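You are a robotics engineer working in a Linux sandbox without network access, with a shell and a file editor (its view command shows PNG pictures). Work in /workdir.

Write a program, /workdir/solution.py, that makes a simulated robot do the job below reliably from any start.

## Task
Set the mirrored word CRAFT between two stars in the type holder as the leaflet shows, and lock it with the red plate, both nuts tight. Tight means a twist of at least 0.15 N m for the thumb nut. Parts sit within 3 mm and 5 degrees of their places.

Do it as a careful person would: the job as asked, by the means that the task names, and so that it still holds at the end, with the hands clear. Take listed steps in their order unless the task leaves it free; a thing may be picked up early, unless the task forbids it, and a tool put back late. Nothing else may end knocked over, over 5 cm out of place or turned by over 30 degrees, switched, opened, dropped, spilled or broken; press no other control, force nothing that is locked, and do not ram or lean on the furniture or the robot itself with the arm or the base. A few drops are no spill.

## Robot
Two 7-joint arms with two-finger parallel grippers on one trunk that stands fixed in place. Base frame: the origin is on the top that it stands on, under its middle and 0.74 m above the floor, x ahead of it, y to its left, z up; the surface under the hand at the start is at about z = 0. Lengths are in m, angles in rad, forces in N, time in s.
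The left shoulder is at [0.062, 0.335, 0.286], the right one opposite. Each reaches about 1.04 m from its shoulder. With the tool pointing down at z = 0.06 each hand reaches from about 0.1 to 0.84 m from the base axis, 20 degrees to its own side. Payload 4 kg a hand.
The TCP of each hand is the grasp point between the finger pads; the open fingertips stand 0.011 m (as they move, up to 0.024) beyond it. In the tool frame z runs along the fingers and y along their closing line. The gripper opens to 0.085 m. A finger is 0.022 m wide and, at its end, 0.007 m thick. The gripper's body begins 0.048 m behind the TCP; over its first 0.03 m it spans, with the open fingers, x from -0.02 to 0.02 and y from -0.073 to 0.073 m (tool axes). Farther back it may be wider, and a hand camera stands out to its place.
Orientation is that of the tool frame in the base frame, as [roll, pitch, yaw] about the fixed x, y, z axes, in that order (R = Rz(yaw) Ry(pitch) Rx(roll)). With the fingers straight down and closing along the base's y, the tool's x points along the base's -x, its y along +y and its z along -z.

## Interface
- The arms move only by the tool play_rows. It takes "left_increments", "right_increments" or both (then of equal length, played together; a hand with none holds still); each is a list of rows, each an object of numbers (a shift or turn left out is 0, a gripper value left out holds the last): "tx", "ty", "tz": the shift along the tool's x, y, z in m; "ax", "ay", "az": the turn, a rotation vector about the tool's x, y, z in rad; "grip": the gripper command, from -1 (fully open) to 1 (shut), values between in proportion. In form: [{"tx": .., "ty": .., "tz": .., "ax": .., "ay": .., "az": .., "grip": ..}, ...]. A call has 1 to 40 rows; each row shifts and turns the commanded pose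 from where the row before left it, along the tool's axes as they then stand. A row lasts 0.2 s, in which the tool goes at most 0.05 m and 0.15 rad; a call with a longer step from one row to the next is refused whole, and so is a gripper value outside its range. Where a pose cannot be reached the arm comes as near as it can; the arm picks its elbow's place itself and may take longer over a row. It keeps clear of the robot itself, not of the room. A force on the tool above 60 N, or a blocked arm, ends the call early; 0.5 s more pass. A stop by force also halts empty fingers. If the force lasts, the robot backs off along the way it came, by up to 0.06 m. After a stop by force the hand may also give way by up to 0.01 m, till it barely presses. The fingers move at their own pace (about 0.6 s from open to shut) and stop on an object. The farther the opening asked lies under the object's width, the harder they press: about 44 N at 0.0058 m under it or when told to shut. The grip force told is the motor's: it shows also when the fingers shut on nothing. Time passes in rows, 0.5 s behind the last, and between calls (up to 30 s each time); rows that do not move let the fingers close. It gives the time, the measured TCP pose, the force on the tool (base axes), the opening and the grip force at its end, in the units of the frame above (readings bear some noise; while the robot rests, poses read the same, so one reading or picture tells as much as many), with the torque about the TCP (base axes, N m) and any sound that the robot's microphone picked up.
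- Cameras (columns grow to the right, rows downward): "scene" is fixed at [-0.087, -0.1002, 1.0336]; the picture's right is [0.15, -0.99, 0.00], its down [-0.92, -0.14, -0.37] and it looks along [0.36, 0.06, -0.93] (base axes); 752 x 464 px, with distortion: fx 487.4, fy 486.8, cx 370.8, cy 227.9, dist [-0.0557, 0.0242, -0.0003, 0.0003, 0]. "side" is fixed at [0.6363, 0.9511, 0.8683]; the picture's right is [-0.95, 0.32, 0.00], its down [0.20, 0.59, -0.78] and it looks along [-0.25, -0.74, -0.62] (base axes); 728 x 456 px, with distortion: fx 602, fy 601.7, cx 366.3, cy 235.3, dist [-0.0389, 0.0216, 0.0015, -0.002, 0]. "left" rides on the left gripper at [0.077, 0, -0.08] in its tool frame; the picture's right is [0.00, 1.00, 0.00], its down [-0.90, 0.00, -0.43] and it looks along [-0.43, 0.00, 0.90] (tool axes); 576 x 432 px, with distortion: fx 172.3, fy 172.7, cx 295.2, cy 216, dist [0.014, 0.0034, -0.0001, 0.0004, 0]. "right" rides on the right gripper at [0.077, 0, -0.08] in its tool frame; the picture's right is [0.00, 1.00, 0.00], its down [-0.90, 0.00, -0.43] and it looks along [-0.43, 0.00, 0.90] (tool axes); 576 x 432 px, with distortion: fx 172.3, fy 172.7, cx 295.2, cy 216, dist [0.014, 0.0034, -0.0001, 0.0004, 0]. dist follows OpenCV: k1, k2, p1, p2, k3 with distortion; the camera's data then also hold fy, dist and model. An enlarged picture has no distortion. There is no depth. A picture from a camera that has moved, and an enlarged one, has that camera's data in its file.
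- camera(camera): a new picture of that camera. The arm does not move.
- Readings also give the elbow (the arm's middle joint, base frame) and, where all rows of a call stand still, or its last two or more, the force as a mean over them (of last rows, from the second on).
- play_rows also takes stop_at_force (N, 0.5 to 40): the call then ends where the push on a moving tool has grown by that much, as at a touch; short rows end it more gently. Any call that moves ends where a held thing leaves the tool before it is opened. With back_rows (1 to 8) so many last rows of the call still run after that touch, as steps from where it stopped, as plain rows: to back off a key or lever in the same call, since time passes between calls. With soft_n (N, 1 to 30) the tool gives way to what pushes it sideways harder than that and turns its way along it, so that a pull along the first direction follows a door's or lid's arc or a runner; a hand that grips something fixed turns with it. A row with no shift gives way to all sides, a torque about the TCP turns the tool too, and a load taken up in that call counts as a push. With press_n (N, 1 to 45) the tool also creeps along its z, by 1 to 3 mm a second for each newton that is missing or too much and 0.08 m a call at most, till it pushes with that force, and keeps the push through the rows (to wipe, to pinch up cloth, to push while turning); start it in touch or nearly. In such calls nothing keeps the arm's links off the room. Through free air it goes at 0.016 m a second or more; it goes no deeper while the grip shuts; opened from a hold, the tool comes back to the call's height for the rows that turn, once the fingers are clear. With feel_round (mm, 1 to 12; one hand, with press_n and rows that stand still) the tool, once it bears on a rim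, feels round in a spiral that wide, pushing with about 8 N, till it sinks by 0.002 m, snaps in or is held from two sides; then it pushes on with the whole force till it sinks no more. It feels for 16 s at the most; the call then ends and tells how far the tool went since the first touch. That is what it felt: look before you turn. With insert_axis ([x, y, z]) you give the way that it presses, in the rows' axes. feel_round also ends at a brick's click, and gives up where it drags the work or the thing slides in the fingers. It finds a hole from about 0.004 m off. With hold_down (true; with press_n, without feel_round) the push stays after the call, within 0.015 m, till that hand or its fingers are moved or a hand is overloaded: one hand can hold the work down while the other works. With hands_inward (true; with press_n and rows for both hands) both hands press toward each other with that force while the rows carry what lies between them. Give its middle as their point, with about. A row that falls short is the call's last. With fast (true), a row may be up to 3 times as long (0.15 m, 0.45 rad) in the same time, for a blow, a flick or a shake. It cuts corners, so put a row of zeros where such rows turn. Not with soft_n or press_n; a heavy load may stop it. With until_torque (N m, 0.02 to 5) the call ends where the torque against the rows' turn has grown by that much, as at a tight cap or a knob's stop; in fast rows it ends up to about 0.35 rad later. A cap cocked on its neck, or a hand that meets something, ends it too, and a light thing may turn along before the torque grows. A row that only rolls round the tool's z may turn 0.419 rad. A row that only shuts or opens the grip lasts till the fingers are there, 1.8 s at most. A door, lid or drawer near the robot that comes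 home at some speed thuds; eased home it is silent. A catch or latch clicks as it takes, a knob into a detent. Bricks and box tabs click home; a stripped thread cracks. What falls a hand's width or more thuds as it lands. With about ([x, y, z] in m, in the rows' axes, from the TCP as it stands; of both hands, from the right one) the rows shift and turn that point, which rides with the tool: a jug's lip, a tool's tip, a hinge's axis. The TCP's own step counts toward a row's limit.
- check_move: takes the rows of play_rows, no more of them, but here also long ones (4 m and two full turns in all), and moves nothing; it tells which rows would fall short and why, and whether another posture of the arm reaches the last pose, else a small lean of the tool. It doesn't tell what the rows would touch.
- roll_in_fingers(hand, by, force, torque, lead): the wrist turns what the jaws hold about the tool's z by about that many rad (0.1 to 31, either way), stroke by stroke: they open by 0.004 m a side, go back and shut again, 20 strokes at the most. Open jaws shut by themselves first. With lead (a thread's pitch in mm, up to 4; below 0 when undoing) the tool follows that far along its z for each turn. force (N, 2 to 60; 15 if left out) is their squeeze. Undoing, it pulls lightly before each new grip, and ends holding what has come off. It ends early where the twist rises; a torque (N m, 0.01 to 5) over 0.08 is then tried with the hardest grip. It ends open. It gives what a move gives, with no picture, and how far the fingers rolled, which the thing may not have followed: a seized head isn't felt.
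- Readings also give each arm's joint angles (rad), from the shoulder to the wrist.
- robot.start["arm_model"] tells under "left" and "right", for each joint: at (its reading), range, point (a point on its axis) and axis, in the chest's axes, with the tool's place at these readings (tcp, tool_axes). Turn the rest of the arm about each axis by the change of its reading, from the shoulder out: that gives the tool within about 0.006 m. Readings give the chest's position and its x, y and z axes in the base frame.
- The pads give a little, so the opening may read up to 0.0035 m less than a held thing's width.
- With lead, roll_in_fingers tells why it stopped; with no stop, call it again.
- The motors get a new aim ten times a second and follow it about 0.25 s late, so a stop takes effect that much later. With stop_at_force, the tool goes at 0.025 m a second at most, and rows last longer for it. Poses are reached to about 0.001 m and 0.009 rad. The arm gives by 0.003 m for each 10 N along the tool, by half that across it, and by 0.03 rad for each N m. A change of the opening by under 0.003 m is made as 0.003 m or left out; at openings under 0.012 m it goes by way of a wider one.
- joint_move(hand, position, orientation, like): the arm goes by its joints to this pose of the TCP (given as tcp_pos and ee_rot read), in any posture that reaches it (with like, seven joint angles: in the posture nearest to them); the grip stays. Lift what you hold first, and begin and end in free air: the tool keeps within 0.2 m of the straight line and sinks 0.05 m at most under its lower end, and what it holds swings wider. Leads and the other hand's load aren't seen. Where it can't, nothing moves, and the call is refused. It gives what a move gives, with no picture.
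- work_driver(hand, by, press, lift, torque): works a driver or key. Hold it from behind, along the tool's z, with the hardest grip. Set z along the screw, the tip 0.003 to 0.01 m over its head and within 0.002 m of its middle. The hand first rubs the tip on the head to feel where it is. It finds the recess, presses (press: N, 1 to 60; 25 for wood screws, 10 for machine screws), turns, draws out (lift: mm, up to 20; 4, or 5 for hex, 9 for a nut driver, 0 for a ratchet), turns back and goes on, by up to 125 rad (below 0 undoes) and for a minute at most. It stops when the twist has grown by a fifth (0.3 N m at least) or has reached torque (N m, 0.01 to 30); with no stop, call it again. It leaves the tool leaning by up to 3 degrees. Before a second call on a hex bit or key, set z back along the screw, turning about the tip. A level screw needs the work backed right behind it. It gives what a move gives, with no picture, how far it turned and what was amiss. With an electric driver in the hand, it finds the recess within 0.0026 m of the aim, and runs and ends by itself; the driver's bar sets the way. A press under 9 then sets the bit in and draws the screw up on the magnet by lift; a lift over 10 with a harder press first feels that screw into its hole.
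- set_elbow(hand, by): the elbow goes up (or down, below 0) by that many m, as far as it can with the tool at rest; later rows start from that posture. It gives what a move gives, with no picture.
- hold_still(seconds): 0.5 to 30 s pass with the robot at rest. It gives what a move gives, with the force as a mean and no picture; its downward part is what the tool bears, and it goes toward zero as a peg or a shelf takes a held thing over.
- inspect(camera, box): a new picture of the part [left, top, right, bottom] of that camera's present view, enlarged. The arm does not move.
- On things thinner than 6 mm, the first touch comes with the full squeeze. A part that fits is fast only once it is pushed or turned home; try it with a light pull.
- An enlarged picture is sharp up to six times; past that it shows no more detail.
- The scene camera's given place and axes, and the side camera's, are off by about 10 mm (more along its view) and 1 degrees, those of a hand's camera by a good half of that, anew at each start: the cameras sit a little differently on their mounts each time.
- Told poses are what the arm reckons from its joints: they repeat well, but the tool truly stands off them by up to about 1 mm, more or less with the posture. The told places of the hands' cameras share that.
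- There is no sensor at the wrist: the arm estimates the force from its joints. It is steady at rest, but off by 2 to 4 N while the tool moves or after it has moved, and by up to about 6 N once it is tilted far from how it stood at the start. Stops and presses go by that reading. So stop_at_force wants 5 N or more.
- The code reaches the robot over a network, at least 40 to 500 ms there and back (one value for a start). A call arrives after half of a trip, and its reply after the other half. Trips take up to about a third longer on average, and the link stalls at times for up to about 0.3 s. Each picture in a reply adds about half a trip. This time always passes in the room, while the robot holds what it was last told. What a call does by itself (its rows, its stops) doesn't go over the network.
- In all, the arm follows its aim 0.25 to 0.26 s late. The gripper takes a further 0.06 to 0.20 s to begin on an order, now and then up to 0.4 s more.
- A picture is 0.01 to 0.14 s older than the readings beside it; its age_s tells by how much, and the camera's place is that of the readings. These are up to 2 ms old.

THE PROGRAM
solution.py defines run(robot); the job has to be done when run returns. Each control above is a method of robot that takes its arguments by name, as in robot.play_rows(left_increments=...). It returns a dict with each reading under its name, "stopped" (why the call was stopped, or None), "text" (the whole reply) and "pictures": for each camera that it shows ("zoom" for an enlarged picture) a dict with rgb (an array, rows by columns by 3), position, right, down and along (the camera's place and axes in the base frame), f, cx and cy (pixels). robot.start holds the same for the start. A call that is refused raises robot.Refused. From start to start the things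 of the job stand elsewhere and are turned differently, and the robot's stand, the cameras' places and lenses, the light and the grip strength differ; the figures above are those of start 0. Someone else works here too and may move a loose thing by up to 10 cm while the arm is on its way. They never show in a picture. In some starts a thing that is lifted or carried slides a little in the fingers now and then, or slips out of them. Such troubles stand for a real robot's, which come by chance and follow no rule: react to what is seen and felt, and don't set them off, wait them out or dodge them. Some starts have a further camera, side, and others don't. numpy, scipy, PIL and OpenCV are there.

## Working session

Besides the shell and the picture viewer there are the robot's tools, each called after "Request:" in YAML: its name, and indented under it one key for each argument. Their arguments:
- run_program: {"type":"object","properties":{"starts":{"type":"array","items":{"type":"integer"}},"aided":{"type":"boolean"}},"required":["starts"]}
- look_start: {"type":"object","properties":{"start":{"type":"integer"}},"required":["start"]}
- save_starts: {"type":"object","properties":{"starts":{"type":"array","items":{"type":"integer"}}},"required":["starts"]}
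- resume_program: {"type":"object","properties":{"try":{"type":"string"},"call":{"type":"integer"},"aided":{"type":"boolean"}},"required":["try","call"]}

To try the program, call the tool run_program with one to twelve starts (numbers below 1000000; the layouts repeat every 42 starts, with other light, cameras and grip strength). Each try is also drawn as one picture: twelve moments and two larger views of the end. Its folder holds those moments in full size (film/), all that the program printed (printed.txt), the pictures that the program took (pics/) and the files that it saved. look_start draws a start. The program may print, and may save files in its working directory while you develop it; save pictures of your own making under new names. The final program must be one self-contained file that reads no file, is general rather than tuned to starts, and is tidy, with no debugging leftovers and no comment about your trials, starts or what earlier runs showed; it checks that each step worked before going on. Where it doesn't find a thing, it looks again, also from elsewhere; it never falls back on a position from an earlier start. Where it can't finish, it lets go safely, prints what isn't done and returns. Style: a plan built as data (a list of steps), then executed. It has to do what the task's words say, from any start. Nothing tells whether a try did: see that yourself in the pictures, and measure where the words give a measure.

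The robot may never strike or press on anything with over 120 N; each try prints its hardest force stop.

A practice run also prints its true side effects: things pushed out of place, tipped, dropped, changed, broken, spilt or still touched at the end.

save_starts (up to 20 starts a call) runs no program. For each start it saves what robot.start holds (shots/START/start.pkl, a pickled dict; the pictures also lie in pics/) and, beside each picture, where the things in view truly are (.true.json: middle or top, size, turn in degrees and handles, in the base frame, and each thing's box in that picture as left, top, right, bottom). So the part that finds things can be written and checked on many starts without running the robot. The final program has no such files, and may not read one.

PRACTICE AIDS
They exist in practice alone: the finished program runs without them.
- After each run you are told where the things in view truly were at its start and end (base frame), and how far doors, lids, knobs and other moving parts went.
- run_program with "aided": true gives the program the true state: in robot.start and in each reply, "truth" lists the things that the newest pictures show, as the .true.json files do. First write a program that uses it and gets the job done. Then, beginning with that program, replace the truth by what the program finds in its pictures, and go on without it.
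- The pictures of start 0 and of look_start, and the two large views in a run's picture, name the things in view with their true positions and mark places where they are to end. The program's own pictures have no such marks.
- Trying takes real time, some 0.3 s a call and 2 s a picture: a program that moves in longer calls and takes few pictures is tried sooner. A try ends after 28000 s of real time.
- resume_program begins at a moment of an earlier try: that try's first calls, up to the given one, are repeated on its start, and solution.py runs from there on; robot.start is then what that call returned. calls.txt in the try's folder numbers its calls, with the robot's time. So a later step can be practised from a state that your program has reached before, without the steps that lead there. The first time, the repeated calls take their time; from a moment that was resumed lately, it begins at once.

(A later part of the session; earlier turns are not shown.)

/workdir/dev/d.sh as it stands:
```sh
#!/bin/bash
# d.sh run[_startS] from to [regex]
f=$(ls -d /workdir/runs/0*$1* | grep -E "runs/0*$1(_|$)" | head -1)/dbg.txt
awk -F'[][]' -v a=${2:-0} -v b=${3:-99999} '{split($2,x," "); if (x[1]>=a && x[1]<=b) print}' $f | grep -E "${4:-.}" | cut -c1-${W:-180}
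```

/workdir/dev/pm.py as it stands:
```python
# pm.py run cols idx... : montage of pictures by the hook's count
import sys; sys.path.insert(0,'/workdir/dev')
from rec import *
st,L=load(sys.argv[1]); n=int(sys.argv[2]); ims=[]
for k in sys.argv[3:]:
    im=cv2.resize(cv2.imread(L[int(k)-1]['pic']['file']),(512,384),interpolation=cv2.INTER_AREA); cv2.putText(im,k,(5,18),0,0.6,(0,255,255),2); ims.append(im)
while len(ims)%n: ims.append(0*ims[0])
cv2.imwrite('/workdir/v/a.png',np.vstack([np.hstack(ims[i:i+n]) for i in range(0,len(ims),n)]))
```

```bash
cd /workdir/dev; ./d.sh 29_start103 112 173 | grep -v supports | cut -c1-200; python3 pm.py 29_start103 3 53 54 55
```

```text
[112  44 149.5] straight False (629.5 -152.4 35.9|72.9) err [-0.18 0.38 -0.07|3.6 2.0 2.0] F [0.2, 1.4, -0.7] 
[113  44 150.7] grip 0.0 -> 22.1 
[114  44 152.4] straight False (629.8 -152.6 85.9|72.9) err [-0.18 0.32 0.30|1.8 1.0 1.0] F [0.1, 0.5, -1.7] 
[116  44 155.3] travel right (470.1 -44.5 140.0|-2.3) err [-0.41 -0.03 0.50|-3.6 5.0 -3.0] j [ 0.29  0.68 -0.54  1.56  0.4   1.01 -0.98] 
[119  47 155.3] fit sup 0.64 n [(27, 27), (40, 40), (21, 21)] (512.0 -46.0 -0.3|177.9) d[0.06 -0.24 -0.30|0.4 -0.8 1.1] 
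[119  47 155.3] fit sup 0.82 n [(27, 27), (40, 40), (21, 21)] (512.1 -46.0 -0.5|177.9) d[-0.04 -0.24 -0.50|0.0 -0.5 0.9] 
[119  47 155.3] fit sup 1.00 n [(20, 20), (0, 0), (0, 0)] (568.9 -47.6 12.0|177.8) d[0.13 -0.04 0.00|0.0 0.0 -0.2] 
[119  47 155.3] measure_holder True (512.1 -46.0 0.0|177.9) seats *(-56.8 -0.5 12.0|-0.1) 
[120  48 155.3] search T 0.84 (474.0 -44.8 103.7|178.0) 
[120  48 155.3] fit sup 0.80 n [(23, 23)] (473.3 -44.6 103.7|177.6) d[-0.29 -0.12 -0.03|0.3 -1.5 -6.3] 
[120  48 155.3] measure_load hold [3.37 0.12 -35.84|5.4 6.1 3137.3] w 22.1 
[122  48 157.6] travel right (546.4 -47.5 85.8|-1.9) err [-0.25 -0.22 1.13|2.7 -1.5 2.2] j [ 0.27  0.87 -0.48  1.36  0.43  1.   -0.87] 
[123  48 158.5] straight False (546.4 -47.5 85.8|-1.9) err [0.25 -0.24 0.63|1.7 0.5 2.1] F [-0.9, -0.4, -1.5] 
[124  48 160.4] straight False (546.4 -47.5 58.3|-1.9) err [0.34 -0.54 -0.07|1.7 0.5 2.1] F [-1.3, -0.2, -0.4] 
[125  48 161.2] straight False (546.4 -47.5 58.3|-1.9) err [0.34 -0.54 0.13|1.7 0.5 2.1] F [-1.3, 0.0, -0.5] 
[126  48 161.9] straight False (546.4 -47.5 58.3|-1.9) err [0.34 -0.44 0.23|1.7 0.5 2.1] F [-1.4, -0.1, -0.5] 
[127  48 162.7] straight False (546.4 -47.5 58.3|-1.9) err [0.44 -0.54 0.13|1.7 0.5 2.1] F [-1.4, -0.1, -0.5] 
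[128  48 163.4] straight False (546.4 -47.5 58.3|-1.9) err [0.35 -0.14 -0.37|-4.3 0.5 -4.9] F [-1.8, -0.3, -2.1] 
[129  48 165.4] straight False (546.4 -47.5 48.3|-1.9) err [0.06 -0.03 -0.17|-4.3 0.5 -2.9] F [0.1, 0.7, -1.0] 
[129  48 165.4] lower_onto left 0.17 load in holder [-0.08 0.11 0.17|4.3 0.5 2.8] F [0.1, 0.7, -1.0] (8.6s)
[130  48 166.6] straight False (548.9 -47.6 48.6|-1.8) err [-0.81 0.01 -0.35|-3.0 -1.6 -2.0] F [-2.5, 0.5, -2.0] 
[131  48 167.5] grip 34.1 -> 34.0 
[132  48 168.9] straight False (548.7 -47.7 98.7|-1.8) err [-0.42 -0.07 -0.60|0.5 1.2 -1.0] F [-0.5, -0.1, 0.1] 
[134  48 170.1] travel right (470.1 -44.7 140.0|-1.7) err [-0.23 0.68 0.50|1.6 1.0 0.0] j [ 0.28  0.68 -0.54  1.56  0.4   1.   -0.96] 
[137  51 170.1] fit sup 0.76 n [(27, 27), (37, 37), (32, 32)] (511.7 -46.1 -0.4|177.8) d[0.43 0.15 -0.42|0.5 -0.7 -1.2] 
[137  51 170.1] fit sup 1.00 n [(5, 5), (10, 10), (0, 0)] (551.5 -47.7 12.0|178.2) d[0.16 0.04 0.00|0.0 0.0 6.5] 
[137  51 170.1] fit sup 1.00 n [(20, 20), (0, 0), (0, 0)] (568.7 -47.8 12.0|177.9) d[-0.17 0.00 0.00|0.0 0.0 2.8] 
[137  51 170.1] measure_holder True (511.7 -46.1 0.0|177.8) seats T(-39.8 0.0 12.0|0.4) *(-57.0 -0.5 12.0|0.1) 
[137  51 170.1] >> Done: set block 2, T
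[137  51 170.1] STEP 4 at call 137
[137  51 170.1] choose F (749.8 -234.1 0.0|113.0) right final True q [ 0.7   0.14  0.04 -1.31  0.  ] goal (-22.5 0.0 12.0|-0.0) 
[138  51 171.8] grip 36.0 -> 37.3 
[140  51 174.6] travel right (748.5 -230.8 85.9|-67.0) err [0.14 0.36 -0.67|-0.6 -3.0 0.3] j [ 0.09  1.18 -0.22  0.58  0.2   1.4  -1.38] 
[141  52 174.6] recognise F (750.6 -233.2 0.0|113.1) 
[142  52 176.7] straight False (749.2 -229.9 59.9|-66.9) err [-0.41 0.35 0.03|1.6 -2.0 -0.2] F [-0.4, 1.1, -0.3] 
[143  52 178.5] straight False (749.2 -229.9 35.9|-66.9) err [0.52 -0.56 0.23|1.6 -2.0 1.8] F [-0.7, 0.4, -1.0] 
[144  52 179.4] grip 0.0 -> 22.1 
[145  52 181.2] straight False (749.5 -230.1 86.1|-67.0) err [-0.47 0.24 -0.62|0.8 -1.0 0.9] F [-0.8, 0.2, -1.8] 
[147  52 185.2] travel right (469.7 -44.4 140.0|-2.3) err [-0.14 -0.42 1.80|-5.6 -1.0 -1.2] j [ 0.29  0.69 -0.52  1.55  0.38  1.02 -0.96] (3.7s)
[150  55 185.2] fit sup 0.64 n [(25, 25), (38, 38), (21, 21)] (511.9 -45.8 -0.3|177.8) d[-0.21 -0.31 -0.28|0.5 -0.5 0.8] 
[150  55 185.2] fit sup 0.64 n [(25, 25), (38, 38), (21, 21)] (512.0 -45.8 -0.3|177.9) d[-0.25 -0.31 -0.32|0.7 -0.1 0.8] 
[150  55 185.2] fit sup 0.91 n [(27, 27), (38, 38), (20, 20)] (518.0 -46.0 0.3|177.9) d[-0.27 -0.33 0.28|0.3 -0.7 1.1] 
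[150  55 185.2] fit sup 0.38 n [(16, 19), (0, 1), (0, 0)] (558.8 -47.6 12.0|179.5) d[-0.98 -0.02 0.00|0.0 0.0 22.8] 
[150  55 185.2] fit sup 0.32 n [(11, 20), (0, 0), (0, 0)] (575.5 -47.5 12.0|178.2) d[-0.55 -0.17 0.00|0.0 0.0 4.5] 
[150  55 185.2] measure_holder True (518.0 -46.0 0.0|177.9) seats T(-39.8 0.0 12.0|0.4) *(-57.0 -0.5 12.0|0.1) 
[151  56 185.2] search F 0.88 (473.1 -44.4 101.6|-179.6) 
[151  56 185.2] fit sup 0.78 n [(21, 25)] (472.6 -44.3 101.6|177.8) d[0.02 -0.07 -0.01|0.1 -0.2 -1.2] 
[151  56 185.2] measure_load hold [3.08 0.07 -36.60|2.8 -2.7 -3140.9] w 22.1 
[153  56 187.3] travel right (535.3 -46.8 86.6|-2.2) err [0.63 0.08 0.70|1.9 1.8 2.1] j [ 0.27  0.86 -0.5   1.4   0.44  1.   -0.9 ] 
[154  56 188.9] STOP stopped in row 5 (right hand): the force on the tool changed by as much as was asked; the commanded pose now lies on the row's line, as far along as the tool g
[154  56 188.9] straight True (535.3 -46.8 59.1|-2.2) err [0.50 0.05 -16.70|-0.1 3.8 2.1] F [-1.3, 0.4, 0.5] 
[154  56 188.9] lower_onto left 26.70 load in holder [-0.66 0.09 26.71|0.1 3.8 -2.1] F [-1.3, 0.4, 0.5] 
[155  56 189.9] straight False (535.8 -46.9 105.8|-2.3) err [-0.28 0.41 0.30|0.0 -2.0 -2.0] F [-0.1, 0.5, -2.0] 
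[157  56 191.3] travel right (476.0 -44.4 140.0|-2.2) err [-1.21 -0.29 -0.50|-6.6 -1.2 -5.9] j [ 0.29  0.69 -0.52  1.53  0.38  1.03 -0.94] 
[160  59 191.3] fit sup 0.36 n [(21, 28), (38, 38), (22, 22)] (517.5 -46.3 0.1|177.8) d[0.48 0.30 0.08|0.3 -0.9 -0.5] 
[160  59 191.3] fit sup 0.36 n [(22, 28), (38, 38), (23, 23)] (517.4 -46.3 0.0|177.8) d[0.54 0.30 0.03|0.4 -0.8 -0.6] 
[160  59 191.3] fit sup 0.45 n [(24, 29), (40, 40), (17, 21)] (522.7 -46.5 0.1|177.8) d[1.27 0.31 0.11|0.6 -0.6 -0.5] 
[160  59 191.3] fit sup 0.91 n [(25, 25), (36, 36), (23, 23)] (511.9 -46.1 -0.5|177.8) d[0.09 0.27 -0.49|0.2 0.1 -1.2] 
[160  59 191.3] fit sup 1.00 n [(1, 1), (19, 19), (0, 0)] (551.6 -47.7 12.0|178.2) d[0.12 0.04 0.00|0.0 0.0 0.3] 
[160  59 191.3] fit sup 1.00 n [(20, 20), (0, 0), (0, 0)] (568.8 -47.8 12.0|178.0) d[0.10 -0.02 0.00|0.0 0.0 3.1] 
[160  59 191.3] measure_holder True (511.9 -46.1 0.0|177.8) seats T(-39.7 0.1 12.0|0.4) *(-56.9 -0.5 12.0|0.3) 
[161  60 191.3] search F 0.86 (478.3 -44.4 103.9|178.2) 
[161  60 191.3] fit sup 0.78 n [(21, 25)] (478.0 -44.6 103.9|178.1) d[-0.22 0.21 -0.02|-0.2 -0.7 -2.0] 
[161  60 191.3] measure_load hold [3.30 -0.14 -36.61|-1.7 2.4 3140.2] w 22.1 
[163  60 193.6] travel right (528.8 -46.6 86.6|-2.1) err [0.18 0.15 0.72|0.1 -0.9 -6.1] j [ 0.27  0.85 -0.5   1.42  0.44  0.99 -0.9 ] 
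[164  60 195.6] straight False (528.8 -46.6 59.1|-2.1) err [-0.13 0.06 0.02|0.1 1.1 -6.1] F [-0.9, 1.1, -2.2] 
[165  60 197.5] straight False (528.8 -46.6 49.1|-2.1) err [-0.05 -0.45 0.02|0.1 1.1 2.9] F [-0.7, 0.5, -1.1] 
[165  60 197.5] lower_onto left -0.02 load in holder [0.01 -0.44 -0.01|-0.1 1.1 -2.9] F [-0.7, 0.5, -1.1] (5.4s)
[166  60 198.7] straight False (531.4 -46.6 49.1|-2.2) err [-0.51 -0.19 -0.59|0.1 0.8 2.0] F [-0.9, 1.0, -1.4] 
[167  60 199.7] grip 34.1 -> 34.0 
[168  60 201.0] straight False (531.2 -46.6 99.4|-2.2) err [0.33 0.64 0.21|0.0 0.4 1.0] F [0.4, 0.2, -0.7] 
[170  60 202.2] travel right (469.9 -44.4 140.0|-2.3) err [-0.51 0.03 -0.30|1.6 2.0 -0.0] j [ 0.28  0.68 -0.53  1.56  0.39  1.01 -0.97] 
[173  63 202.2] fit sup 0.78 n [(25, 25), (33, 33), (33, 33)] (511.9 -46.0 -0.4|177.8) d[-0.07 -0.06 -0.35|0.8 -0.8 0.2] 
[173  63 202.2] fit sup 1.00 n [(10, 10), (10, 10), (0, 0)] (551.9 -47.5 12.0|177.9) d[-0.26 -0.10 0.00|0.0 0.0 -5.1] 
[173  63 202.2] fit sup 1.00 n [(20, 20), (0, 0), (0, 0)] (568.9 -47.8 12.0|178.0) d[-0.09 0.04 0.00|0.0 0.0 -1.7] 
[173  63 202.2] fit sup 1.00 n [(0, 0), (24, 24), (0, 0)] (534.4 -46.4 12.0|178.0) d[0.06 -0.48 0.00|0.0 0.0 4.0] 
[173  63 202.2] measure_holder True (511.9 -46.0 0.0|177.8) seats T(-40.0 -0.0 12.0|0.1) *(-57.0 -0.4 12.0|0.2) F(-22.4 -0.5 12.0|0.2) 
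[173  63 202.2] >> Done: set block 3, F
[173  63 202.2] STEP 5 at call 173
[173  63 202.2] choose A (471.3 -109.9 0.0|-103.6) right final True q [0.47 0.49 0.04 0.84 0.  ] goal (-3.0 0.0 12.0|-0.0) 
```

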